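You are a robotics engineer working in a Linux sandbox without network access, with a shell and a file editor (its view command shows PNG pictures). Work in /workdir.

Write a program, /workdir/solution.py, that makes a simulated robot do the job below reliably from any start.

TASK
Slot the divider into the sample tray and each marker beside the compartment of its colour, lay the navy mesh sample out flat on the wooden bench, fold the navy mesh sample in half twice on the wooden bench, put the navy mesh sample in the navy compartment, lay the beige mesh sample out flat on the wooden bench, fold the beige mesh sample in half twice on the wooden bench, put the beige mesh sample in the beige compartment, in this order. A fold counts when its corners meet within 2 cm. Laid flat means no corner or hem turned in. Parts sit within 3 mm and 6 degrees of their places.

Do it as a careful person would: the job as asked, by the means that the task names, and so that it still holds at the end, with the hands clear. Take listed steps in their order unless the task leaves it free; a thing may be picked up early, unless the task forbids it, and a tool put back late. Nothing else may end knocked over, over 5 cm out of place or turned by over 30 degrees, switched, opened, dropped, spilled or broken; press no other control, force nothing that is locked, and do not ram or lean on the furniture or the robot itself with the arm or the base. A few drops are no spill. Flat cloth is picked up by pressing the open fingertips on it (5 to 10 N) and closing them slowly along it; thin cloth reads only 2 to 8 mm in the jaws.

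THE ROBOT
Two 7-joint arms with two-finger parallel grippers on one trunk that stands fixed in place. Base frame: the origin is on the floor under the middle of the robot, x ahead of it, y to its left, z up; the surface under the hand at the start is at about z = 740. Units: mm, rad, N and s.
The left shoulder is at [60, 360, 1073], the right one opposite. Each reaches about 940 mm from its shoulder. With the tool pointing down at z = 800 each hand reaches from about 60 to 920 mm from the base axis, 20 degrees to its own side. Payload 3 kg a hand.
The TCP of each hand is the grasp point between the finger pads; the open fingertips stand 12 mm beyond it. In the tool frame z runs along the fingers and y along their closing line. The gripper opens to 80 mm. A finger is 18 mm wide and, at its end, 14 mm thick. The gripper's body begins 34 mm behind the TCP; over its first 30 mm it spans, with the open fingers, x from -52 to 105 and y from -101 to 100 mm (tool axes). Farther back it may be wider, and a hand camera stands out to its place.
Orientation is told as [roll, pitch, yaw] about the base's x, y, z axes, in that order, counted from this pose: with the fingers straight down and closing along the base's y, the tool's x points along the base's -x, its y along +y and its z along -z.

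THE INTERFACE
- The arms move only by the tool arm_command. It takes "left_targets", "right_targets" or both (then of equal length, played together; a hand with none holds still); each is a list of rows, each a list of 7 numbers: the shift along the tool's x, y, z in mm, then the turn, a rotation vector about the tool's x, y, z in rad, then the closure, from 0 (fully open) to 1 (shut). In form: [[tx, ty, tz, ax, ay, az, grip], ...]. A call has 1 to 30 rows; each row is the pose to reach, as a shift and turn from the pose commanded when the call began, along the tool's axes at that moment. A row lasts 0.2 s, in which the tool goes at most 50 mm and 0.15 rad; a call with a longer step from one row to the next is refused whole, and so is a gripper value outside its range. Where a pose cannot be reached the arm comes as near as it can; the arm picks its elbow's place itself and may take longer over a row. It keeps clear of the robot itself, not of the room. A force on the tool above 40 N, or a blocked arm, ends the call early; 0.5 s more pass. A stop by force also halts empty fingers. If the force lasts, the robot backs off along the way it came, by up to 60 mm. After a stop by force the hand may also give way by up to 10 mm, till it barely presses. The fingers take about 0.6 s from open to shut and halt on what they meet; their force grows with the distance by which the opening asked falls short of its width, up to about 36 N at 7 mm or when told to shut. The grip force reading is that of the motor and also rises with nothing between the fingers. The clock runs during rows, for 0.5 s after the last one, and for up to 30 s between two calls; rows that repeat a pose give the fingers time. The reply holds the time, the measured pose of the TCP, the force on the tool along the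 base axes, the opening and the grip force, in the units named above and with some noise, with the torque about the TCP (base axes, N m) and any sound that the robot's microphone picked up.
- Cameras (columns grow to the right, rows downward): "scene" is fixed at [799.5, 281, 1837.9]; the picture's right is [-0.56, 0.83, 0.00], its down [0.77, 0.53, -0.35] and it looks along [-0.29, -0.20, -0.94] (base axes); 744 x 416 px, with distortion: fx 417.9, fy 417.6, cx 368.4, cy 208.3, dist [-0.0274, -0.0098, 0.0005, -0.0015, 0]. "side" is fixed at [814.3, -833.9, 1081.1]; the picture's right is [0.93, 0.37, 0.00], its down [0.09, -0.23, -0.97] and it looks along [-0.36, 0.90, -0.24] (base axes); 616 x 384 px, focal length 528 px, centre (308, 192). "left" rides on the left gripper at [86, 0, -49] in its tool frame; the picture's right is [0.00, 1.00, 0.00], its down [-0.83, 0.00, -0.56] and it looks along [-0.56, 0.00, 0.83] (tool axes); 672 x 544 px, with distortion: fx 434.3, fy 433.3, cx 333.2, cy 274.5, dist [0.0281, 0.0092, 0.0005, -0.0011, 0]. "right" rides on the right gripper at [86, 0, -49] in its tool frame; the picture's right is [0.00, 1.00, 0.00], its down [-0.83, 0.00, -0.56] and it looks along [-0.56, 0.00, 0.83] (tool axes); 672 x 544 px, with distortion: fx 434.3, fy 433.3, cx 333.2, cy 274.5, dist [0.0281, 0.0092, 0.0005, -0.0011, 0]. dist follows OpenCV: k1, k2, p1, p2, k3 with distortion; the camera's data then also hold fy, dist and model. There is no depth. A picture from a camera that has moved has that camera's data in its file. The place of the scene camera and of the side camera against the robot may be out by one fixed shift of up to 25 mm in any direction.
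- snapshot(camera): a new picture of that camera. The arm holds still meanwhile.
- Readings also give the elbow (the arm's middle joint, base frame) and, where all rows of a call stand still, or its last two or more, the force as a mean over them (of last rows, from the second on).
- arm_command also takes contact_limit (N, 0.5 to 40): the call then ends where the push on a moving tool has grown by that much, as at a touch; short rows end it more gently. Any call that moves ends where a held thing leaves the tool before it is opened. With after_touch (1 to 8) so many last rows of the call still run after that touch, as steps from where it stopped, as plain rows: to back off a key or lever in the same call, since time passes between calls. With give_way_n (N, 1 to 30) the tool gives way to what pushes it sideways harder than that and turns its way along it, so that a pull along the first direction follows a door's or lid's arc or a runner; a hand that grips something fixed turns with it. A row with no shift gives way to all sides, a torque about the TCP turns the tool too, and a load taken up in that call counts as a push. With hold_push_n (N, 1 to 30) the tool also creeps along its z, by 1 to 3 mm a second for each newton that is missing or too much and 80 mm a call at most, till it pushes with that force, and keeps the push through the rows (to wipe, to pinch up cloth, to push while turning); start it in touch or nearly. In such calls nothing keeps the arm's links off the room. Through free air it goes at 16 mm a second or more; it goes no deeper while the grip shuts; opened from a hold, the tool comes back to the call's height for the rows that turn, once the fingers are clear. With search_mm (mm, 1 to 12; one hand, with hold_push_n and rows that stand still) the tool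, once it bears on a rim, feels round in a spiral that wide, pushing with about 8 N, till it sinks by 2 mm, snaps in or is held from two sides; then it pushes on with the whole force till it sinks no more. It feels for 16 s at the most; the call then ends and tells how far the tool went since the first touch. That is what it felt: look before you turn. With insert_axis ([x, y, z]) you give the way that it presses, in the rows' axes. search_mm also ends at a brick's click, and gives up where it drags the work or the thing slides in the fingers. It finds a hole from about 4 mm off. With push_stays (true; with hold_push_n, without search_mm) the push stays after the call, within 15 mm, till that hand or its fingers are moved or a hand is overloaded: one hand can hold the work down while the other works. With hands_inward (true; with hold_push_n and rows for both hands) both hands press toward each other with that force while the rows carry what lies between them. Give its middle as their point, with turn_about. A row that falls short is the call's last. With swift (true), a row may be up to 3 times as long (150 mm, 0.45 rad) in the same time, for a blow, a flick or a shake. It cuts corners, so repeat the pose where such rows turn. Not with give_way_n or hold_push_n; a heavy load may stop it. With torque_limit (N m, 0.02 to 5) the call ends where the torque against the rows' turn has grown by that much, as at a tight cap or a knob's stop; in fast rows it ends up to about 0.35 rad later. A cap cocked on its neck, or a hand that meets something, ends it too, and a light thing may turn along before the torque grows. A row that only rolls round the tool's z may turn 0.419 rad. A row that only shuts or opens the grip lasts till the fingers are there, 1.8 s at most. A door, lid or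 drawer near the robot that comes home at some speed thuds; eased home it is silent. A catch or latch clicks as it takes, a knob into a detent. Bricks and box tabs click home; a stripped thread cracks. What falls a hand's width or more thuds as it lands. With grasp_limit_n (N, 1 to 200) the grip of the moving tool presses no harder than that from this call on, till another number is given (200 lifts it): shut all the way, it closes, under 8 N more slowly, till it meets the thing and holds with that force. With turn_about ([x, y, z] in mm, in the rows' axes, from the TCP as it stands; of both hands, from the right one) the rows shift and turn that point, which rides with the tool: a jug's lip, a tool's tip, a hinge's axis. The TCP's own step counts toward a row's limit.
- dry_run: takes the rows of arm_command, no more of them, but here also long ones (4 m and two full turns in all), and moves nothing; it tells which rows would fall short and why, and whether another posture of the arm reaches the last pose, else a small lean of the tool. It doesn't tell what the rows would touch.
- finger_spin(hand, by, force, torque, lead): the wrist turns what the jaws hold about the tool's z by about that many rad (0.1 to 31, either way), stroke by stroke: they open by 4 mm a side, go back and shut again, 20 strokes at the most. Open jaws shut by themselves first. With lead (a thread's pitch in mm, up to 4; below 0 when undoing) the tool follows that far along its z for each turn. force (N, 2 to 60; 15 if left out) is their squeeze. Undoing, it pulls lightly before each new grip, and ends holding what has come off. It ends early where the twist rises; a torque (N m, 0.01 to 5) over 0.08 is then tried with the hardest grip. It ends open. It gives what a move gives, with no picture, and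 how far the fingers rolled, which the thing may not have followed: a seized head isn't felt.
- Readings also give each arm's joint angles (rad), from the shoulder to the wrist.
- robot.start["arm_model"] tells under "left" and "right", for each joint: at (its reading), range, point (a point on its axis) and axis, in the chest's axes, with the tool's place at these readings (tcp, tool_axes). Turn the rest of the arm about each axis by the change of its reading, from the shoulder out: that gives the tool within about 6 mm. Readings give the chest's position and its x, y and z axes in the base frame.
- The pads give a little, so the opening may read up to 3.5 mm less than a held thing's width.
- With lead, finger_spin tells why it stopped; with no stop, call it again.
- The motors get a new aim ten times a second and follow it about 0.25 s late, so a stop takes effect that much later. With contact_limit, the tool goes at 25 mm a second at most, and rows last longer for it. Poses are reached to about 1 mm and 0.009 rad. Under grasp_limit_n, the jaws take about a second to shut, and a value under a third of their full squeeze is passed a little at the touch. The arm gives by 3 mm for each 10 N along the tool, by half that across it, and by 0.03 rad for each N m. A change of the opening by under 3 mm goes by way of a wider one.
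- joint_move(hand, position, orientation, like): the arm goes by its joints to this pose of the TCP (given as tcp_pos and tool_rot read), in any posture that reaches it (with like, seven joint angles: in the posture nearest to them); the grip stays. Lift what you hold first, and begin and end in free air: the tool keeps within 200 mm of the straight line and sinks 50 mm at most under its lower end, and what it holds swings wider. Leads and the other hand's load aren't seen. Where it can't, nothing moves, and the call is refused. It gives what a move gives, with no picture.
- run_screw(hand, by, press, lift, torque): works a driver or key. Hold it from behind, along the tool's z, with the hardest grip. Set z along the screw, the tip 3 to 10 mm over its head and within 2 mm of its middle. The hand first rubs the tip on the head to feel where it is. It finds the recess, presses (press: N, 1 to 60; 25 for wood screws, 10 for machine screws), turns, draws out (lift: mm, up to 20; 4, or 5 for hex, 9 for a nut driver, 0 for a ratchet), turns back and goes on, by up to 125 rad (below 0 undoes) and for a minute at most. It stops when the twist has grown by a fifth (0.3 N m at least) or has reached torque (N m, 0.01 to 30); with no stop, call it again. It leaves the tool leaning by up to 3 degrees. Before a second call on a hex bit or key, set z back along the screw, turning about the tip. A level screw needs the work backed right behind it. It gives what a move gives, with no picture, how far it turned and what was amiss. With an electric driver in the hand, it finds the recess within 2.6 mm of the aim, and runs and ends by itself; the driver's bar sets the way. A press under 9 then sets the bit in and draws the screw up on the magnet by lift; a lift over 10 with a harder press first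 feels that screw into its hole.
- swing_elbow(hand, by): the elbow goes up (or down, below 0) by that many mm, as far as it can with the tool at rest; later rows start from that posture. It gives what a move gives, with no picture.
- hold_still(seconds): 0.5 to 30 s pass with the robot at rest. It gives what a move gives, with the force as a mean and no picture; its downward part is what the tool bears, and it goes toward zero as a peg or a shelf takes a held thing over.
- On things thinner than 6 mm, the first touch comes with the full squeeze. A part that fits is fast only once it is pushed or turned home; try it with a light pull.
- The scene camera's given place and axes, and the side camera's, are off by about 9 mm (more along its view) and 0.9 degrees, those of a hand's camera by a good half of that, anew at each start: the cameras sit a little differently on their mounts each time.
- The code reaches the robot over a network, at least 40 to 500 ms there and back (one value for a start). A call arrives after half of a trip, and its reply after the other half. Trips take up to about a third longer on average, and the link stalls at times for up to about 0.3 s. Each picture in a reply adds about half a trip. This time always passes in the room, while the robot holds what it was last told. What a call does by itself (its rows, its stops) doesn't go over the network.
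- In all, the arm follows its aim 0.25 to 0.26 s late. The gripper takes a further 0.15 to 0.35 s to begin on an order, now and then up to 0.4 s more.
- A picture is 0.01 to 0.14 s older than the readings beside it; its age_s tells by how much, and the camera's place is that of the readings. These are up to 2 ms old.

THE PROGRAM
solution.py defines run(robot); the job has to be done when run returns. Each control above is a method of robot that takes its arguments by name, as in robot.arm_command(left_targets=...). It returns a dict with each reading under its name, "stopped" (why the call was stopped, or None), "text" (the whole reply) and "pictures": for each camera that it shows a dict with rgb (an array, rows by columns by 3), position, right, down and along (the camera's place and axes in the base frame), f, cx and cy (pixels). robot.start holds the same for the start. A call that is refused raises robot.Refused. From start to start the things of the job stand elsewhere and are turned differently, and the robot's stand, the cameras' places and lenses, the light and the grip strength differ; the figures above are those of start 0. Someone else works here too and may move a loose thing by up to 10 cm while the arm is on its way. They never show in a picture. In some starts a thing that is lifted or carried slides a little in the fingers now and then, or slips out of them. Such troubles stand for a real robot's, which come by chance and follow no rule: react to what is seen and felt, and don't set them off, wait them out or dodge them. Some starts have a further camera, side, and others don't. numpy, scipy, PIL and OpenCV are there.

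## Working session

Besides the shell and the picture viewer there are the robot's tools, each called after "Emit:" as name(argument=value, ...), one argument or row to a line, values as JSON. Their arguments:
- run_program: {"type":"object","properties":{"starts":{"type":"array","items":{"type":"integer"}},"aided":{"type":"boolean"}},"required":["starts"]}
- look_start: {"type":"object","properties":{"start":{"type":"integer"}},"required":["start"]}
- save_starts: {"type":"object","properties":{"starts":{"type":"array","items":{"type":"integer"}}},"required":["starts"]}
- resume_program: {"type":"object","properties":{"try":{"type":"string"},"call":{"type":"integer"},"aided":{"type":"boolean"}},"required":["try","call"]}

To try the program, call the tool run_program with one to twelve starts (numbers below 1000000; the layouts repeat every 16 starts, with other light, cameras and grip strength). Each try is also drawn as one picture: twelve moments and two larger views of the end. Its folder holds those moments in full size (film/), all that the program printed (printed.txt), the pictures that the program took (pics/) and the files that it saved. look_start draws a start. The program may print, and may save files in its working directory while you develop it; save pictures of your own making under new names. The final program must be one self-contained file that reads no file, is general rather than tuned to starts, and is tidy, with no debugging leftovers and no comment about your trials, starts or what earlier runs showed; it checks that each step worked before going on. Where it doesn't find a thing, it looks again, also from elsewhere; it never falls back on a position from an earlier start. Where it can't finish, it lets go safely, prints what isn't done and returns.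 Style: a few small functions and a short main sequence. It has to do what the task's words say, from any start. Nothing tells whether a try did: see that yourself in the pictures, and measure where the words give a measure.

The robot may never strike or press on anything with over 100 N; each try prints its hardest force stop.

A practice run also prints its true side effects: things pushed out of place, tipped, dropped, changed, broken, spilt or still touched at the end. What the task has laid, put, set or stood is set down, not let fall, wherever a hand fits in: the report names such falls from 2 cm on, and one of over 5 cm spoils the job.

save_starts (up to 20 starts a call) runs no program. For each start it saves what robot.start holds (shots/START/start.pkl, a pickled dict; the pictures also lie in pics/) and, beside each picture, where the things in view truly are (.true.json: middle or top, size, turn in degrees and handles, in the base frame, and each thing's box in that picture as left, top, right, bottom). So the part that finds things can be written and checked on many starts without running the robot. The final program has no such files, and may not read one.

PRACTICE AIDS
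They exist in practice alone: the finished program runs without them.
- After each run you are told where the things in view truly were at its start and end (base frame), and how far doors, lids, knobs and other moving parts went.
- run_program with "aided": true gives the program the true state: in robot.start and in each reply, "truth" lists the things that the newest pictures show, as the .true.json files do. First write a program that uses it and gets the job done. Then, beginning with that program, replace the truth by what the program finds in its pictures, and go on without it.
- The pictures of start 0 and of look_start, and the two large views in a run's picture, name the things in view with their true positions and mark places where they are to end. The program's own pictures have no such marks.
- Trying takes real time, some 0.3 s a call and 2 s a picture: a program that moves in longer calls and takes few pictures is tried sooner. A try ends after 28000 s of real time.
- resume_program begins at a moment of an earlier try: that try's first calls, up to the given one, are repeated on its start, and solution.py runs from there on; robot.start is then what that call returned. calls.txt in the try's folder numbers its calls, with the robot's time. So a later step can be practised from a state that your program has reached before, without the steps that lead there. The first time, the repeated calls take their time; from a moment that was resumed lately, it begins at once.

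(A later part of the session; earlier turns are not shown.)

```bash
cd /workdir && cat lib/30_rigid.py lib/35_tray.py lib/36_parts.py lib/40_grasp.py
```

```text
# ---------------------------------------------------------------- finding rigid things

class Shape:
    """Points along a thing's edges: each with its edge's direction and the normals of its two faces."""

    def __init__(self, edges, spacing, least=0.4):
        rows = []
        for a, b, first, second in edges:
            length = np.linalg.norm(b - a)
            count = max(2, round(length / spacing))
            rows += [(a + (b - a) * (i + 0.5) / count, (b - a) / length, first, second) for i in range(count)]
        self.points, self.along, *self.faces = np.moveaxis(np.array(rows, np.float32), 1, 0)
        self.least = least * len(rows)

    def project(self, view, centres, axes):
        """For many poses: the points' pixels, their edges' normals in the picture, and which of them show."""
        place, matrix = view.camera()
        turn = np.moveaxis(matrix @ axes, 1, 0).astype(np.float32)
        u, v, w = turn @ self.points.T + (matrix @ (centres - place).T).astype(np.float32)[..., None]
        du, dv, dw = turn @ self.along.T
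        w = np.maximum(w, 1)
        u, v = u / w, v / w
        nx, ny = dv - v * dw, u * dw - du
        length = np.sqrt(nx * nx + ny * ny) + 1e-6
        sight = np.einsum("ni,nij->nj", place - centres, axes).astype(np.float32)
        facing = np.maximum(*(sight @ face.T - (self.points * face).sum(1) for face in self.faces))
        pixels = np.stack([u, v], -1)
        return pixels, nx / length, ny / length, (facing > 0.05 * w) & view.shows(pixels)

    def score(self, views, centres, axes, scale=0):
        """How well the edges lie on edges of the pictures at each pose, from about 0 to 1."""
        centres, axes, total, count = centres.reshape(-1, 3), axes.reshape(-1, 3, 3), 0, 0
        for view in views:
            pixels, nx, ny, seen = self.project(view, centres, axes)
            grain = sample(view.grain[scale], pixels)
            total = total + (seen * (grain[..., 0] * (nx * nx - ny * ny) + grain[..., 1] * 2 * nx * ny)).sum(1)
            count = count + seen.sum(1)
        return np.squeeze(total / np.maximum(count, self.least))

    def hunt(self, views, centres, axes, spread, rounds=7):
        """The best pose near the given ones, by random steps that shrink; spread is three shifts and three turns."""
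        random = np.random.default_rng(0)
        for k in range(rounds):
            scores = self.score(views, centres, axes, int(k < rounds / 2))
            best = np.argsort(-scores)[:24]
            if k == rounds - 1:
                return centres[best[0]], axes[best[0]]
            parents = np.tile(best, 20)
            steps = random.normal(size=(len(parents), 6)) * spread * 0.62 ** k
            steps[:len(best)] = 0
            centres, axes = centres[parents] + steps[:, :3], Rotation.from_rotvec(steps[:, 3:]).as_matrix() @ axes[parents]

    def match(self, view, centre, axes, reach, signed):
        """The picture's edge nearest to each visible point: indices, pixels, normals and weights."""
        pixels, nx, ny, seen = (value[0] for value in self.project(view, centre[None], axes[None]))
        pixels, normals, steps = pixels[seen], np.c_[nx, ny][seen], np.arange(-reach - 1, reach + 1.1, 0.5)
        line = pixels[:, None] + steps[:, None] * normals[:, None]
        profile = sum(sample(view.rgb, line + k * normals[:, None, ::-1] * [1, -1]) for k in (-2, -1, 0, 1, 2)) / 5
        slope = ndimage.gaussian_filter1d(profile, 1.4, axis=1, order=1)
        slope = np.maximum(slope[..., :2].sum(-1), 0) if signed else np.linalg.norm(slope, axis=-1)
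        rank = slope * np.exp(-(steps / reach) ** 2)
        rank[:, 1:-1] *= (slope[:, 1:-1] >= slope[:, 2:]) & (slope[:, 1:-1] >= slope[:, :-2])
        best = rank[:, 1:-1].argmax(1) + 1
        before, peak, after = (slope[np.arange(len(best)), best + k] for k in (-1, 0, 1))
        offset = steps[best] + 0.25 * np.clip((after - before) / (2 * peak - before - after + 1e-6), -2, 2)
        weight = peak / (peak + 0.04 * view.rgb.mean()) * (rank[:, 1:-1].max(1, initial=0) > 0)
        return np.flatnonzero(seen), pixels + offset[:, None] * normals, normals, weight

    def fit(self, views, centre, axes, free, lenses=(), signed=False, seeds=None):
        """Refines the free ones of a pose's three shifts and three turns, and the given lenses with it."""
        def apply(x):
            change = np.zeros(6)
            change[list(free)] = x[:len(free)]
            for i, lens in enumerate(lenses):
                lens[:] = x[len(free) + 1 + 6 * i:][:6] * [.01, .01, .01, 1, 1, 1]
            return centre + change[:3], spin(change[3:] * 0.01) @ axes

        def misfit(x):
            c, a = apply(x)
            gaps = [weight * (((view.pixels(self.points[i] @ a.T + c) - found) * normals).sum(1) + x[len(free)] * signed)
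                    for view, (i, found, normals, weight) in zip(views, matches)]
            return np.r_[np.concatenate(gaps), 0.02 * x[:len(free)], 0.3 * x[len(free):]]

        x = np.r_[np.zeros(len(free) + 1), np.ravel([lens / [.01, .01, .01, 1, 1, 1] for lens in lenses])]
        for reach in (4, 3, 2, 2):
            matches = [self.match(view, *pose, reach, signed) for view, pose in zip(views, seeds or [apply(x)] * len(views))]
            x = least_squares(misfit, x, loss="cauchy", f_scale=5 if seeds else reach / 8, max_nfev=15).x
            seeds = None
        self.res = misfit(x); self.x = x; self.matches = matches
        return apply(x)


def frame_edges(x, y, z, length, width, bright_inside):
    """A level rectangle's edges, run so that their normals in a picture point to the bright side."""
    ring = [vec(x + i * length / 2, y + j * width / 2, z) for i, j in ((-1, -1), (1, -1), (1, 1), (-1, 1))]
    ring = ring if bright_inside else ring[::-1]
    return [(ring[i - 1], ring[i], UP, UP) for i in range(4)]


def box_edges(size):
    half, unit = np.diag(size) / 2, np.eye(3)
    return [(a * half[i - 1] + b * half[i - 2] - half[i], a * half[i - 1] + b * half[i - 2] + half[i],
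             a * unit[i - 1], b * unit[i - 2]) for i in range(3) for a in (-1, 1) for b in (-1, 1)]


# ---------------------------------------------------------------- the tray

SLOT = {"navy": vec(-100, -120, 16), "beige": vec(100, -120, 16), "divider": vec(0, 31, 6)}
COMPARTMENT = {"navy": vec(-100, 31, 6), "beige": vec(100, 31, 6)}
TRAY_HEIGHT = 30.0
TRAY_RIM = (frame_edges(0, 0, TRAY_HEIGHT, 410, 310, True) + frame_edges(0, 31, TRAY_HEIGHT, 394, 232, False))
TRAY = Shape(TRAY_RIM + [edge for colour in COMPARTMENT for edge in
                         frame_edges(*COMPARTMENT[colour], 40, 120, colour == "beige")
                         + frame_edges(*SLOT[colour][:2], TRAY_HEIGHT, 14.6, 50.6, False)], 6, least=0.08)


def tray_in(view):
    """The tray's pose from one picture, going by its navy label, or None."""
    for least in (0.6, 0.45, 0.33, 0.24):
        _, labels, stats, _ = cv2.connectedComponentsWithStats((view.blue > least).astype(np.uint8))
        for label in np.flatnonzero(stats[1:, 4] > 200) + 1:
            spots = view.on_plane(np.argwhere(labels == label)[:, ::-1], BENCH + 6)[:, :2]
            middle, size, degrees = cv2.minAreaRect(spots.astype(np.float32))
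            if 90 < max(size) < 150 and 25 < min(size) < 60:
                axes = yawed(np.radians(degrees) + (size[0] > size[1]) * np.pi / 2 + vec(0, np.pi))
                pose = TRAY.hunt([view], at(middle, BENCH + 6) - axes @ COMPARTMENT["navy"], axes, [6, 6, 5, .01, .01, .03])
                log('tray_in', least, TRAY.score([view], *pose))
                if TRAY.score([view], *pose) > 0.35:
                    return pose
    return None


def tray_near(view, centre, axes, reach):
    """The tray's pose from one picture, if it is within reach of a given pose, or None."""
    centres, turns = combine(grid(centre, reach, min(8, reach / 2)), yawed(np.arange(-reach, reach + 1, 8) / 200) @ axes)
    best = np.argsort(-Shape(TRAY_RIM, 20).score([view], centres, turns, 1))[:300]
    pose = TRAY.hunt([view], centres[best], turns[best], [3, 3, 0, 0, 0, 0.015])
    log('tray_near', TRAY.score([view], *pose), pose[0] - centre)
    return TRAY.fit([view], *pose, [0, 1, 5], signed=True) if TRAY.score([view], *pose) > 0.5 else None
# ---------------------------------------------------------------- the divider and the markers

NAME = {"divider": "divider", "navy": "navy marker", "beige": "beige marker"}
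SIZE = {"divider": vec(231, 8, 36), "navy": vec(50, 14, 42), "beige": vec(50, 14, 42)}
STANCES = (np.eye(3), spin([np.pi / 2, 0, 0]), spin([0, np.pi / 2, 0]))


class Box(Shape):
    """A box's shape; it scores low on edges that run on beyond its corners, and a brown one on other colours."""

    def __init__(self, size, spacing, brown=False):
        edges = box_edges(size)
        self.skin = brown and Shape([(size * [-0.48, y, z], size * [0.48, y, z], *[vec(0, 2 * y, 0)] * 2)
                                     for y in (-0.5, 0.5) for z in (-0.44, -0.25, 0.25, 0.44)], 2 * spacing)
        super().__init__(edges, spacing)
        self.beyond = Shape([(end + way * 5, end + way * 17, *faces) for a, b, *faces in edges
                             for end, way in ((a, (a - b) / np.linalg.norm(a - b)), (b, (b - a) / np.linalg.norm(a - b)))
                             if np.linalg.norm(a - b) > 20], 12)

    def score(self, views, centre, axes, scale=0):
        score = super().score(views, centre, axes, scale) - 0.6 * np.maximum(self.beyond.score(views, centre, axes, scale), 0)
        for view in views if self.skin else ():
            pixels, _, _, seen = self.skin.project(view, centre.reshape(-1, 3), axes.reshape(-1, 3, 3))
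            score = score + 0.5 / len(views) * np.squeeze((seen * (sample(view.brown, pixels) - 0.7)).mean(1) * 2)
        return score


BOX = {name: Box(size, size[0] / 12, name == "divider") for name, size in SIZE.items()}


def face_colour(views, name, centre, axes):
    """Blueness and brightness, against the bench, of the faces that a box at this pose would show."""
    blues, lights = [], []
    skin = lattice(*[np.linspace(-1, 1, 6)] * 3)
    skin = skin[(abs(skin) == 1).sum(1) == 1]
    points, normals = centre + (skin * SIZE[name] / 2) @ axes.T, np.fix(skin) @ axes.T
    for view in views:
        pixels, sight = view.pixels(points), view.place - points
        pixels = pixels[view.shows(pixels) & ((sight * normals).sum(1) > 0.3 * np.linalg.norm(sight, axis=1))]
        blues += list(sample(view.blue, pixels))
        lights += list(sample(view.light, pixels))
    return (np.median(blues), np.median(lights)) if blues else (np.nan, np.nan)


def has_colour(views, name, centre, axes):
    blue, light = face_colour(views, name, centre, axes)
    return {"navy": blue > 0.45, "beige": blue < 0.35 and light > -0.5, "divider": blue < 0.45 and light < -0.3}[name]


def lettering(views, centre, axes):
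    """How much rougher a marker's faces are near its top, where the name stands, than lower down."""
    x, z = np.meshgrid(np.arange(-18, 19, 3), [15.5, 13, 10.5, 0, -5, -10, -15])
    total, weights = 0, 0.3
    for view in views:
        sight = (view.place - centre) @ axes
        pixels = view.pixels(centre + np.stack([x, 0 * x + 7 * np.sign(sight[1]), z], -1) @ axes.T)
        rough = abs(np.diff(sample(view.light, pixels))).mean(1)
        weight = view.shows(pixels).all() * (sight[1] / np.linalg.norm(sight)) ** 2 * 4
        total, weights = total + weight * (rough[:3].mean() - 2 * rough[3:].mean()), weights + weight
    return np.clip(2 * total / weights, -0.25, 0.25)


def rate(views, name, centre, axes):
    """How surely the part is at a pose, and the pose with the part's top as its z."""
    flips = [axes, axes * [1, -1, -1]]
    marks = [0.01 * flip[2, 2] + (name != "divider") * lettering(views, centre, flip) for flip in flips]
    score = (BOX[name].score(views, centre, axes) + max(marks)) * has_colour(views, name, centre, axes)
    return score, (centre, flips[np.argmax(marks)])


def search_part(views, name, spot, level, doubt, least):
    """The pose of a part that rests near a spot, about that high above the bench, or None.

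    Its score, less the doubt that belongs to its place, has to reach the given least.
    """
    size, marker = SIZE[name], name != "divider"
    spots, busy = grid(at(spot, BENCH + level + 15), 240, 6), 0
    for view in views:
        pixels = view.pixels(spots)
        cue = blur(np.linalg.norm(view.grain[0], axis=2), 9) if marker else -blur(view.light, 3) / 4
        busy = busy + view.shows(pixels) * (sample(cue, pixels) > 0.1)
    spots = spots[busy >= 2]
    if len(spots) < 2:
        return None
    rough, turns, found = Box(size, size[0] / 4), yawed(np.arange(0, np.pi, 12 / size[0])), []
    tilts = [spin([x, y * np.sqrt(50 / size[0]), 0]) for x, y in ((0, 0), (0.3, 0), (-0.3, 0), (0, 0.28), (0, -0.28))]
    for stance, tries in zip(STANCES, (8, 3, 3) if marker else (3, 3)):
        centres, axes = combine(spots + UP * (abs(stance[2]) @ size / 2 - 15), turns @ stance)
        scores = np.concatenate([np.ravel(rough.score(views, centres[i:i + 2000], axes[i:i + 2000], 1))
                                 for i in range(0, len(centres), 2000)]) - doubt(centres)
        for _ in range(tries):
            best, yaw = centres[scores.argmax()], bearing(axes[scores.argmax()] @ stance[0])
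            scores[np.linalg.norm(centres - best, axis=1) < 0.4 * size[0]] = -9
            near = yawed(yaw + np.arange(-6, 7) * 12 / size[0])
            guesses = combine(grid(best, 12, 4), np.concatenate([near @ tilt @ stance for tilt in tilts]))
            found.append(rate(views, name, *BOX[name].hunt(views, *guesses, [4, 4, 5, *[8 / size[0]] * 3], 8)))
    found = [(score, settled(views, name, *pose)) for score, pose in found if score > least]
    found = [(score - doubt(centre), (centre, axes)) for score, (centre, axes) in found
             if centre[2] - abs(axes[2]) @ size / 2 > BENCH - 6]
    log(name, level, sorted([round(float(f[0]), 2) for f in found])[::-1][:3])
    return max([(least, None), *found], key=lambda item: item[0])[1]


def settled(views, name, centre, axes):
    """A part's pose made exact; it counts as level unless a tilt fits the pictures clearly better."""
    box = BOX[name]
    flat = box.hunt(views, *combine(grid(centre, 4, 2), levelled(axes)[None]), [2, 2, 4, 0, 0, 4 / SIZE[name][0]])
    level = box.score(views, *flat) > box.score(views, centre, axes) - (0.12 if name == "divider" else 0.03)
    return refine(views, name, *(flat if level else (centre, axes)))


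def levelled(axes):
    """The nearest axes of which one is plumb."""
    plumb = axes[:, np.argmax(abs(axes[2]))]
    return spin(np.cross(plumb * np.sign(plumb[2]), UP) / np.sinc(np.arccos(min(1, abs(plumb[2]))) / np.pi)) @ axes


def refine(views, name, centre, axes):
    """Fits a part's pose to the pictures; a part that rests level stays level."""
    return BOX[name].fit(views, centre, axes, [0, 1, 2, 5] if abs(axes[2]).max() > 0.9999 else range(6))
# ---------------------------------------------------------------- planning grasps

def hand_points(gap):
    """Points on the outside of a hand, in its tool frame."""
    x, side, outer, z = lattice([-9, 0, 9], [-1, 1], [0, 0.5, 1], np.arange(TIP, -35, -7.5)).T
    fingers = np.c_[x, side * (gap / 2 + outer * (14 + 0.6 * (TIP - z))), z]
    return np.r_[fingers, lattice(np.linspace(-52, 105, 12), np.linspace(-100, 100, 14), [-34])]


def clearance(points, boxes):
    """The distance from each point to the nearest of the boxes, given as (centre, axes, size)."""
    return np.min([np.linalg.norm(np.maximum(abs((points - centre) @ axes) - size / 2, 0), axis=-1)
                   for centre, axes, size in boxes], axis=0)


def fixed_boxes(tray):
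    """The tray's walls and floor, and the bench under it."""
    centre, axes = tray
    blocks = [(0, -120, 15, 410, 70, 30), (0, 151, 15, 410, 8, 30), (-201, 0, 15, 8, 310, 30), (201, 0, 15, 8, 310, 30),
              (0, 0, 3, 410, 310, 6), (0, 0, -100, 4000, 4000, 200)]
    return [(centre + axes @ block[:3], axes, vec(*block[3:])) for block in blocks]


def seat(tray, name):
    """The pose of a part that sits in its slot."""
    centre, axes = tray
    return centre + axes @ (SLOT[name] + UP * SIZE[name][2] / 2), axes @ yawed(np.pi / 2)


class Grasp(NamedTuple):
    point: np.ndarray       # the TCP in the part's frame
    frame: np.ndarray       # the tool's axes in the part's frame, once the pads hold it
    skew: float             # how far the pads slant against the part before they close
    width: float

    def gap(self):
        return self.width + 16 + 40 * abs(self.skew)

    def hand(self, pose, closed=True):
        """The hand's pose for a pose of the part."""
        slant = spin(self.frame[:, 0] * self.skew * (not closed))
        return pose[0] + pose[1] @ self.point, pose[1] @ slant @ self.frame


def grasps(name, axes):
    """Ways to hold a part as it rests, the plainest first."""
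    size, unit, options = SIZE[name], np.eye(3), []
    top = np.argmax(abs(axes[2]))
    up = unit[top] * np.sign(axes[2, top])
    deepest = size[1] - TIP - 2 if top == 1 else 9
    leans, skews = np.radians([0, -11, 11, -22, 22, -33, 33, -45, 45, -57, 57]), np.radians([0, -5, 5, -10, 10, -15, 15, -20, 20])
    for across in (k for k in range(3) if k != top and size[k] < 60):
        shifts = (0, -13, 13) if name != "divider" else (45, 60, 75, 90) if across == 1 else (65, 85)
        for sign, shift, lean, skew, rise in lattice([-1, 1], shifts, leans, skews, (0, 4)):
            frame = np.c_[np.cross(unit[across] * sign, -up), unit[across] * sign, -up]
            point = up * (size[top] / 2 - deepest + rise) + frame[:, 0] * shift
            cost = abs(lean) + 2.5 * abs(skew) + abs(shift) / 100 + rise / 10
            options.append((cost, Grasp(point, frame @ spin([0, lean, 0]), skew, size[across])))
    return [grasp for _, grasp in sorted(options, key=lambda option: option[0])]


def plan_transfer(arms, options, pose, goals, boxes):
    """One of the grasps, and one of the goals to which the right hand can take the part with it, or None."""
    def room(pos, axes, points):
        far = np.linalg.norm(pos - 207 * axes[:, 2] - arms.shoulder("right")) > 800
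        return 0 if far else clearance(pos + points @ axes.T, boxes).min()

    def reaches(pos, axes):
        return arms.reaches("right", pos, axes) and arms.reaches("right", pos + UP * 60, axes)

    for margin in (6, 1):
        for grasp in options:
            points, (pos, axes) = hand_points(grasp.gap()), grasp.hand(pose, closed=False)
            if room(pos, axes, points) > 1 and room(pos + UP * 6, axes, points) > margin:
                free = [goal for goal in goals if room(*grasp.hand(goal), points) > 1]
                goal = free and reaches(pos, axes) and next((goal for goal in free if reaches(*grasp.hand(goal))), None)
                if goal:
                    return grasp, goal
    return None
```

```bash
cd /workdir && cat lib/50_cell.py; cat exp/r1.py; cat t4.py; cat kv.py
```

```text
# ---------------------------------------------------------------- fitting out the tray

# A marker's and the divider's way into the slot: shifts of the lowest corner along and across it, pitch and roll.
ENTRY = np.array([[(-4, -3.5, .12, .22), (-4, 1, .12, .22), (-4, 2.5, .12, 0), (3, 2.5, .12, 0), (3.5, 2.5, 0, 0)],
                  [(-3, -2.5, .05, .3), (3, -2.5, .05, .3), (3, -2.5, -.02, .3), (3, 1.5, -.02, .3), (3, 2.5, 0, 0)]])


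class Cell:
    """The robot at the bench, with what it has seen of the tray and the parts."""

    def __init__(self, robot):
        self.arms = Arms(robot)
        self.tray = None
        self.parts = {}
        self.last_seen = {}
        self.misses = []

    def survey_tray(self):
        """Finds the tray and, from several sides of it, how the right camera sits on its mount."""
        arms = self.arms
        arms.park("left")
        for x, y in ((600, -330), (600, 50), (560, -700), (600, -330)):
            view = arms.look("right", vec(x, y, BENCH), 620, 0.42)
            pose = view and tray_in(view)
            if not pose:
                continue
            views = [view] + [arms.look("right", pose[0], *how) for how in ((480, 0.2, 0), (380, 0.3, 1.57), (420, 0.4, -0.9))]
            views = [view for view in views if view]
            seeds = [TRAY.fit([view], *TRAY.hunt([view], pose[0][None], pose[1][None], [10, 10, 6, .02, .02, .03]),
                              range(6), signed=True) for view in views]
            self.tray = TRAY.fit(views, at(pose[0], BENCH), yawed(bearing(pose[1][:, 0])), [0, 1, 5],
                                 [arms.lens["right"]], True, seeds)
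            log('tray', self.tray[0], np.degrees(bearing(self.tray[1][:, 0])), [round(float(TRAY.score([view], *self.tray)), 2) for view in views])
            if len(views) > 2 and min(TRAY.score([view], *self.tray) for view in views) > 0.5:
                return
            arms.lens["right"][:] = 0
        raise Trouble("the tray was not found")

    def survey_left(self):
        """Finds, from the tray, how the left camera sits on its mount."""
        arms = self.arms
        arms.park("right")
        for how in ((560, 0.6, -1.2), (620, 0.7, -1.0), (520, 0.7, -1.4)):
            view = arms.look("left", self.tray[0] + [0, 60, 0], *how)
            if view:
                seed = TRAY.hunt([view], self.tray[0][None], self.tray[1][None], [10, 10, 6, .02, .02, .03])
                TRAY.fit([view], *self.tray, [], [arms.lens["left"]], True, [TRAY.fit([view], *seed, range(6), signed=True)])
                log('left lens', arms.lens['left'] * [100, 100, 100, 1, 1, 1], TRAY.score([view], *self.tray))
                if TRAY.score([view], *self.tray) > 0.5:
                    break
                arms.lens["left"][:] = 0
        arms.park("left")

    def check_tray(self):
        """Looks where the tray stands now, and returns the picture."""
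        for how in ((450, 0.2, 0.0), (560, 0.3, 1.2), (600, 0.4, -0.6)):
            view = self.arms.look("right", self.tray[0], *how)
            pose = view and (tray_near(view, *self.tray, 8) or tray_near(view, *self.tray, 120))
            if pose:
                self.tray = pose
                return view
        raise Trouble("the tray was lost from sight")

    def doubt(self, places):
        """What speaks against a part being at each place: the tray's wood is there, or a grasp there came to nothing."""
        inside = clearance(places, fixed_boxes(self.tray)[:4]) < 1.5
        return inside + sum(0.1 * (np.linalg.norm(places - place, axis=-1) < 15) for place in self.misses)

    def find_parts(self, name, others):
        """Looks for a part, first where it was last, then all over the bench; notes the others seen with it."""
        first = at(self.last_seen.get(name, self.tray[0] + [130, 350, 0]), BENCH)
        spots = sorted(self.tray[0] + lattice((-120, 180), (-250, 50, 350, 650), [0]), key=lambda spot: span(spot, first))
        for k, spot in enumerate(([first] * 2 + spots) * 2):
            if k == 10:
                self.misses = []
            ways = ((450, 0.45, 0.3), (380, 0.5, 1.2), (420, 0.55, -0.4)) if k != 1 else ((300, 0.3, 0), (330, 0.4, 1.7), (330, 0.6, 0.7))
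            views = [view for view in (self.arms.look("right", spot, *how) for how in ways) if view]
            for level in (5, 27, 16):
                pose = search_part(views, name, spot, level, self.doubt, 0.66 + 0.06 * (level > 5) - 0.1 * (k >= 10))
                if pose:
                    found = {other: search_part(views, other, spot, 5, self.doubt, 0.68) for other in others}
                    for each, pose in {**found, name: pose}.items():
                        if pose:
                            self.parts[each], self.last_seen[each] = pose, pose[0]
                            log('found', each, pose[0], pose[1][2], *truth(each, pose))
                    return views
        raise Trouble(f"the {NAME[name]} was not found")

    def obstacles(self, name):
        return fixed_boxes(self.tray) + [(*pose, SIZE[other]) for other, pose in self.parts.items() if other != name]

    def free_spot(self, room):
        """A bare place on the bench beside the tray."""
        wanted = at(self.tray[0] + [-70, 330, 0], BENCH)
        spots, view = grid(wanted, 120, 10), self.arms.look("right", wanted, 520, 0.1)
        if view is None:
            raise Trouble("no place to put a part down is in view")
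        spot = spots[np.argmax(np.minimum(view.room_at(spots), room) - 0.1 * np.linalg.norm(spots - wanted, axis=1))]
        log('free', spot - wanted, view.room_at(spots).max())
        return spot

    def holds(self, hand, grasp):
        return abs(self.arms.width(hand) - grasp.width + 1) < 3

    def let_go(self, hand, gap):
        arms = self.arms
        arms.move(hand, gap=gap, rows=2)
        arms.glide({hand: [(arms.pos(hand) - arms.axes(hand)[:, 2] * 25,), (arms.pos(hand) - arms.axes(hand)[:, 2] * 25 + UP * 50,)]},
                   step=15)

    def pick(self, name, grasp, views):
        """Takes a part up with the right hand, if a last look shows it still in its place."""
        arms, pose = self.arms, self.parts.pop(name)
        pos, axes = grasp.hand(pose, closed=False)
        arms.move("right", gap=80)
        if not arms.travel("right", pos - axes[:, 2] * 65, axes) and not arms.travel("right", pos + UP * 60, axes):
            return False
        view = arms.photo("right")
        self.misses.append(pose[0])
        nearby = BOX[name].hunt([view], pose[0][None], pose[1][None], [1, 1, 1, .01, .01, .01], 5)
        log('last look', BOX[name].score([view], *nearby), nearby[0] - pose[0])
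        if BOX[name].score([view], *nearby) < 0.35 or np.linalg.norm(nearby[0] - pose[0]) > 7:
            return False
        pos, axes = grasp.hand(refine(views + [view], name, *pose), closed=False)
        arms.move("right", pos - axes[:, 2] * 32, axes, grasp.gap(), rows=4, step=12)
        arms.touch("right", pos, axes)
        if np.linalg.norm(pos - arms.pos("right")) < 8:
            arms.move("right", gap=0)
        if not self.holds("right", grasp):
            self.let_go("right", grasp.gap())
            return False
        pos = arms.pos("right")
        # More than a newton hanging from the hand means that the part has caught on something.
        if arms.move("right", pos + UP * 16, step=4, contact_limit=6) and arms.weight("right") < 1.2:
            self.misses = []
            arms.move("right", pos + UP * 60, step=15)
            return self.holds("right", grasp)
        log('CAUGHT', arms.now['right_contact_force'])
        arms.touch("right", pos)
        self.let_go("right", grasp.gap())
        return False

    def bring(self, hand, name, grasp, goal, height):
        """Carries the held part to that height over a goal; tells whether it is there and still held."""
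        arms = self.arms
        pos, axes = grasp.hand(goal)
        above = at(pos, max(pos[2] + 60, arms.pos(hand)[2]))
        done = arms.carry(hand, above, axes) and arms.move(hand, pos + UP * height, axes, step=15)
        self.last_seen[name] = arms.pos(hand) - arms.axes(hand) @ grasp.frame.T @ grasp.point
        return done and self.holds(hand, grasp)

    def put_down(self, hand, name, grasp, goal):
        if self.bring(hand, name, grasp, goal, 20):
            self.arms.touch(hand, grasp.hand(goal)[0] - UP * 12, limit=2.5)
        self.let_go(hand, grasp.gap() + 8)

    def feel_in(self, name, grasp, goal, way):
        """Dips one corner of the held part into its slot, slides it up to the slot's walls and sets it straight."""
        arms, rim = self.arms, TRAY_HEIGHT - SLOT[name][2]

        def hand(signs, step, height):
            along, across, pitch, roll = step * np.tile(signs, 2)
            corner, axes = SIZE[name] * [*signs, -1] / 2, goal[1] @ spin([0, pitch, 0]) @ spin([-roll, 0, 0])
            return grasp.hand((goal[0] + goal[1] @ (corner + [along, across, height]) - axes @ corner, axes))

        def free(pos, axes):
            return clearance(pos + hand_points(grasp.width) @ axes.T, fixed_boxes(self.tray)).min() > 3 and arms.reaches("right", pos, axes)

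        first, *steps = ENTRY[int(name == "divider")]
        near_end = np.sign(grasp.point[0]) or way
        signs = next((signs for signs in lattice([near_end, -near_end], [way, -way]) if free(*hand(signs, first, rim))), None)
        if signs is not None:
            arms.move("right", *hand(signs, first, rim + 14), step=15)
            arms.settle("right", *hand(signs, first, rim + 5))
            arms.move("right", *hand(signs, first, rim - 14), step=1.2, contact_limit=1.5)
            height = (arms.pos("right") - hand(signs, first, 0)[0])[2]
            down = (-arms.axes("right")[2]).tolist()
            arms.glide({"right": [hand(signs, step, height) for step in steps]}, rows=6, hold_push_n=3.5, insert_axis=down)
            log('felt', name, signs, height - rim, arms.pos('right') - grasp.hand(goal)[0], arms.now['right_contact_force'])

    def insert(self, name, grasp, goal):
        """Feels the held part into its slot; if it will not go, the part is stood on the bench."""
        arms = self.arms
        for attempt, way in enumerate((1, -1, 1)):
            if not self.bring("right", name, grasp, goal, 75):
                return False
            pose = tray_near(arms.photo("right"), *self.tray, 8)
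            self.tray = pose or self.tray
            if not pose:
                self.check_tray()
            centre, axes = seat(self.tray, name)
            goal = centre, axes @ yawed(np.pi * (axes[:, 0] @ goal[1][:, 0] < 0))
            if not self.bring("right", name, grasp, goal, 45):
                return False
            self.feel_in(name, grasp, goal, way)
            pos, axes = grasp.hand(goal)
            for search in ({}, {"search_mm": 3}, {"search_mm": 3})[:1 + attempt]:
                if arms.pos("right")[2] > pos[2] + 2 and self.holds("right", grasp):
                    arms.move("right", rows=10, hold_push_n=7, insert_axis=(-axes[2]).tolist(), **search)
                    log('left to go', name, search, arms.pos('right') - pos)
            if arms.pos("right")[2] < pos[2] + 4 or arms.touch("right", at(arms.pos("right"), pos[2] + 40), limit=12):
                self.let_go("right", grasp.width + 12)
                return True
        spot = self.free_spot(130)
        self.put_down("right", name, grasp, (spot + UP * SIZE[name][2] / 2, goal[1]))
        return False

    def press_home(self, name):
        """Presses on top of the slotted part with shut fingers; tells whether it is down on the tray's floor."""
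        arms, (centre, axes) = self.arms, seat(self.tray, name)
        heights = []
        for shift in (85, -85) if name == "divider" else (0,):
            pos = centre + axes[:, 0] * shift + UP * (SIZE[name][2] / 2 + TIP)
            turn = tool(wrap(bearing(axes[:, 1]), np.pi))
            arms.move("right", gap=2)
            if not arms.carry("right", pos + UP * 45, turn):
                return False
            arms.move("right", pos + UP * 26, step=10)
            arms.touch("right", pos - UP * 5, limit=10)
            heights.append(arms.pos("right")[2] - pos[2])
            log('pressed', name, heights[-1])
            arms.move("right", pos + UP * 45, step=15)
        return max(np.abs(heights)) < 2

    def looks_seated(self, name, view):
        """Whether a picture shows both ends of a part in their places."""
        centre, axes = seat(self.tray, name)
        guesses = combine(grid(centre, 12, 3), yawed(np.arange(-8, 9) * 4 / SIZE[name][0]) @ axes)
        pose = BOX[name].hunt([view], *guesses, [1.5, 1.5, 0, 0, 0, 2 / SIZE[name][0]])
        ends = pose[0] - centre + np.outer([-1, 1], pose[1][:, 0] - axes[:, 0]) * SIZE[name][0] / 2
        log('seated', name, BOX[name].score([view], *pose), ends @ axes[:, :2])
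        return BOX[name].score([view], *pose) > 0.15 and abs(ends @ axes[:, 1]).max() < 7

    def is_home(self, name):
        return self.press_home(name) and (name != "divider" or self.looks_seated(name, self.check_tray()))

    def hand_over(self, grasp, goal, spot):
        """The left hand takes the divider, which the right holds by its edges, and stands it on the bench."""
        arms = self.arms
        if not self.bring("right", "divider", grasp, goal, 0):
            return
        approach, outward = vec(0, -1, -1) / np.sqrt(2) @ goal[1], -np.sign(grasp.point[0]) * np.eye(3)[0]
        second = Grasp(outward * 70 - approach * 9, np.c_[outward, np.cross(approach, outward), approach], 0, SIZE["divider"][1])
        pos, axes = second.hand(goal)
        arms.move("left", gap=45)
        if arms.travel("left", pos - axes[:, 2] * 90, axes):
            arms.move("left", pos - axes[:, 2] * 35, axes, step=15)
            arms.touch("left", pos, axes)
            arms.move("left", gap=0, rows=8)
        if self.holds("left", second):
            self.let_go("right", 60)
            arms.park("right")
            turn = spin([np.pi / 4, 0, 0]) @ goal[1]
            self.put_down("left", "divider", second, (spot + UP * SIZE["divider"][2] / 2, turn))
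        else:
            self.let_go("left", 45)
            arms.park("left")
            self.put_down("right", "divider", grasp, (spot + UP * SIZE["divider"][1] / 2, spin([-np.pi / 4, 0, 0]) @ goal[1]))
        arms.park("left")

    def rearrange(self, name, views):
        """Moves a part to a bare place, and stands it up if that can be done."""
        pose, size = self.parts[name], SIZE[name]
        spot, flat = self.free_spot(size[0] / 2 + 60), levelled(pose[1])
        turns = yawed(np.radians([0, 45, -45, 90, -90, 135, -135, 180]))
        choices = [[(spot + UP * (abs(turn[2]) @ size / 2), turn) for turn in turns @ spin([tilt, 0, 0])] for tilt in (0, 0.16, -0.16)]
        choices.append([(spot + UP * (abs(flat[2]) @ size / 2), turn) for turn in sorted(turns @ flat, key=lambda turn: -turn[1, 2])])
        passing = name == "divider" and abs(flat[2, 1]) > 0.5
        if passing:
            lying = yawed(-bearing(flat[:, 0])) @ flat
            choices = [[(vec(520, 0, BENCH + 150), spin([np.pi / 4, 0, 0]) @ turn @ lying) for turn in yawed(vec(0, np.pi))]]
        for goals in choices:
            plan = plan_transfer(self.arms, grasps(name, pose[1]), pose, goals, self.obstacles(name))
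            if plan:
                log('rearrange', name, plan[0].point, plan[0].frame[:, 2], plan[0].skew, plan[1][1][2])
                if self.pick(name, plan[0], views):
                    return self.hand_over(*plan, spot) if passing else self.put_down("right", name, *plan)
                return None
        raise Trouble(f"the {NAME[name]} is out of the hand's reach")

    def slot(self, name, waiting):
        """Puts a part into its slot; waiting names the parts that still stand about."""
        for _ in range(14):
            self.parts.pop(name, None)
            views = self.find_parts(name, waiting)
            pose, (centre, axes) = self.parts[name], seat(self.tray, name)
            plan, upright = None, abs(pose[1][2, 2]) > 0.8
            if upright and span(pose[0], centre) < 6 and pose[0][2] < centre[2] + 10 and self.is_home(name):
                break
            if upright:
                pose = self.parts[name] = pose[0], pose[1] * [1, np.sign(pose[1][2, 2]), np.sign(pose[1][2, 2])]
                thin = [grasp for grasp in grasps(name, pose[1]) if grasp.width == SIZE[name][1]]
                plan = plan_transfer(self.arms, thin, pose, [(centre, axes), (centre, axes @ yawed(np.pi))], self.obstacles(name))
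            in_the_way = [other for other in waiting if other in self.parts and upright
                          and clearance(self.parts[other][0], [(*pose, SIZE[name])]) < 90]
            if plan:
                log('plan', name, plan[0].point, plan[0].frame[:, 2], plan[0].skew)
                if self.pick(name, plan[0], views) and self.insert(name, *plan) and self.is_home(name):
                    break
            else:
                self.rearrange(min(in_the_way, key=lambda other: self.parts[other][0][1], default=name), views)
        else:
            raise Trouble(f"the {NAME[name]} would not go into its slot")
        self.parts[name] = seat(self.tray, name)
@guarded
def run(robot):
    global LIMIT; LIMIT = 1150
    c = Cell(robot); n = startno(); rnd = np.random.default_rng(n); drops = {'divider'} if n >= 200 else set()
    bring = c.bring
    def dropping(hand, name, grasp, goal, height):
        if name in drops:
            drops.remove(name); a = c.arms; p0 = a.pos(hand); p1 = at(grasp.hand(goal)[0], p0[2]); u = rnd.uniform(0.15, 0.8)
            a.glide({hand: [(p0 + (p1 - p0) * u,), (p0 + (p1 - p0) * (u + .2), tool(bearing(a.axes(hand)[:,1]) - np.pi/2, 0, rnd.choice([-.3,.3])), 40)]}, step=30); a.move(hand, gap=0)
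            c.last_seen[name] = a.pos(hand); log('DROPPED', u); return False
        return bring(hand, name, grasp, goal, height)
    c.bring = dropping
    c.survey_tray(); c.survey_left(); c.slot('divider',['navy','beige'])
    if n < 200:
        c.slot('navy',['beige']); c.slot('beige',[])
    log('rigid done', time.time()-robot.t0)
    if n in (118, 114, 43, 105):
        f = Folder(c); f.see('navy'); f.see('beige')
        for k, v in enumerate(c.arms.scan('right', f.last_seen['beige'] - [60, 100, 0], 490)): keep(f'rb_{k}', v)
exec(open('kv.py').read()); import time
for s in (43,):
    for p in sorted(glob.glob(f'runs/034_start{s}/pics/*_right.png'))[1:]:
        log=lambda *a:print(' ',*[np.round(x,2) if not isinstance(x,str) else x for x in a]); r=tray_in(pv(p,np.zeros(6))); print(s,p[-13:],r and r[0].round())
log=lambda *a:None
V,tray=calib('runs/034_start46'); c=Cell.__new__(Cell); c.tray=tray; c.misses=[]
log=lambda *a:print(' ',*a)
for name in ('divider','beige'):
  for lv in (5,27,16):
    t=time.time(); r=search_part(V[8:11],name,vec(686,-250,740),lv,c.doubt,0.5); print(r and (r[0].round(),r[1][2].round(2)),round(time.time()-t,1))
exec(open('/workdir/sv.py').read())
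def kv(p):
    v=pickle.load(open(p,'rb')); K=v['inner']
    return View(dict(rgb=v['rgb'],position=v['place'],right=v['frame'][:,0],down=v['frame'][:,1],along=v['frame'][:,2],f=K[0,0],fy=K[1,1],cx=K[0,2],cy=K[1,2]),v['lens'])
import re, os
def hm(m,lo,span): return cv2.applyColorMap((np.clip((m.height-lo)/span,0,1)*255).astype(np.uint8),cv2.COLORMAP_TURBO)[...,::-1]
def gam(v): r=v.rgb; return 255*(r/255)**(0.6 if np.median(r[150:350,250:420])<110 else 1.3)
def crop(p,box=(90,390,130,530),size=(280,210)):
    if not os.path.exists(p): return np.zeros((size[1],size[0],3))
    return cv2.resize(gam(kv(p))[box[0]:box[1],box[2]:box[3]],size,interpolation=cv2.INTER_AREA)
def smp(pre,c,reach,z):
    V=[kv(f'{pre}_{k}.pkl') for k in range(3)]
    return Sample(V,c,V[0].on_plane(V[0].inner[:2,2]-[0,55],z)[0],reach,z)
import glob
def pic(run,L,i,g=0.65):
    n=sum(' snap ' in l for l in L[:i]); fs=sorted((f for f in glob.glob(f'{run}/pics/*.png') if not os.path.basename(f).startswith('000')),key=lambda f:int(os.path.basename(f).split('_')[0]))
    return 255*(cv2.imread(fs[n-1])[...,::-1]/255.)**g
def tag(im,t,s=1.2):
    im=np.clip(im,0,255).astype(np.uint8).copy(); cv2.putText(im,str(t),(4,int(28*s)),0,s,(255,0,0),max(1,int(2.2*s))); return im
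def lines(run): return open(run+'/log.txt').read().split('\n')
```

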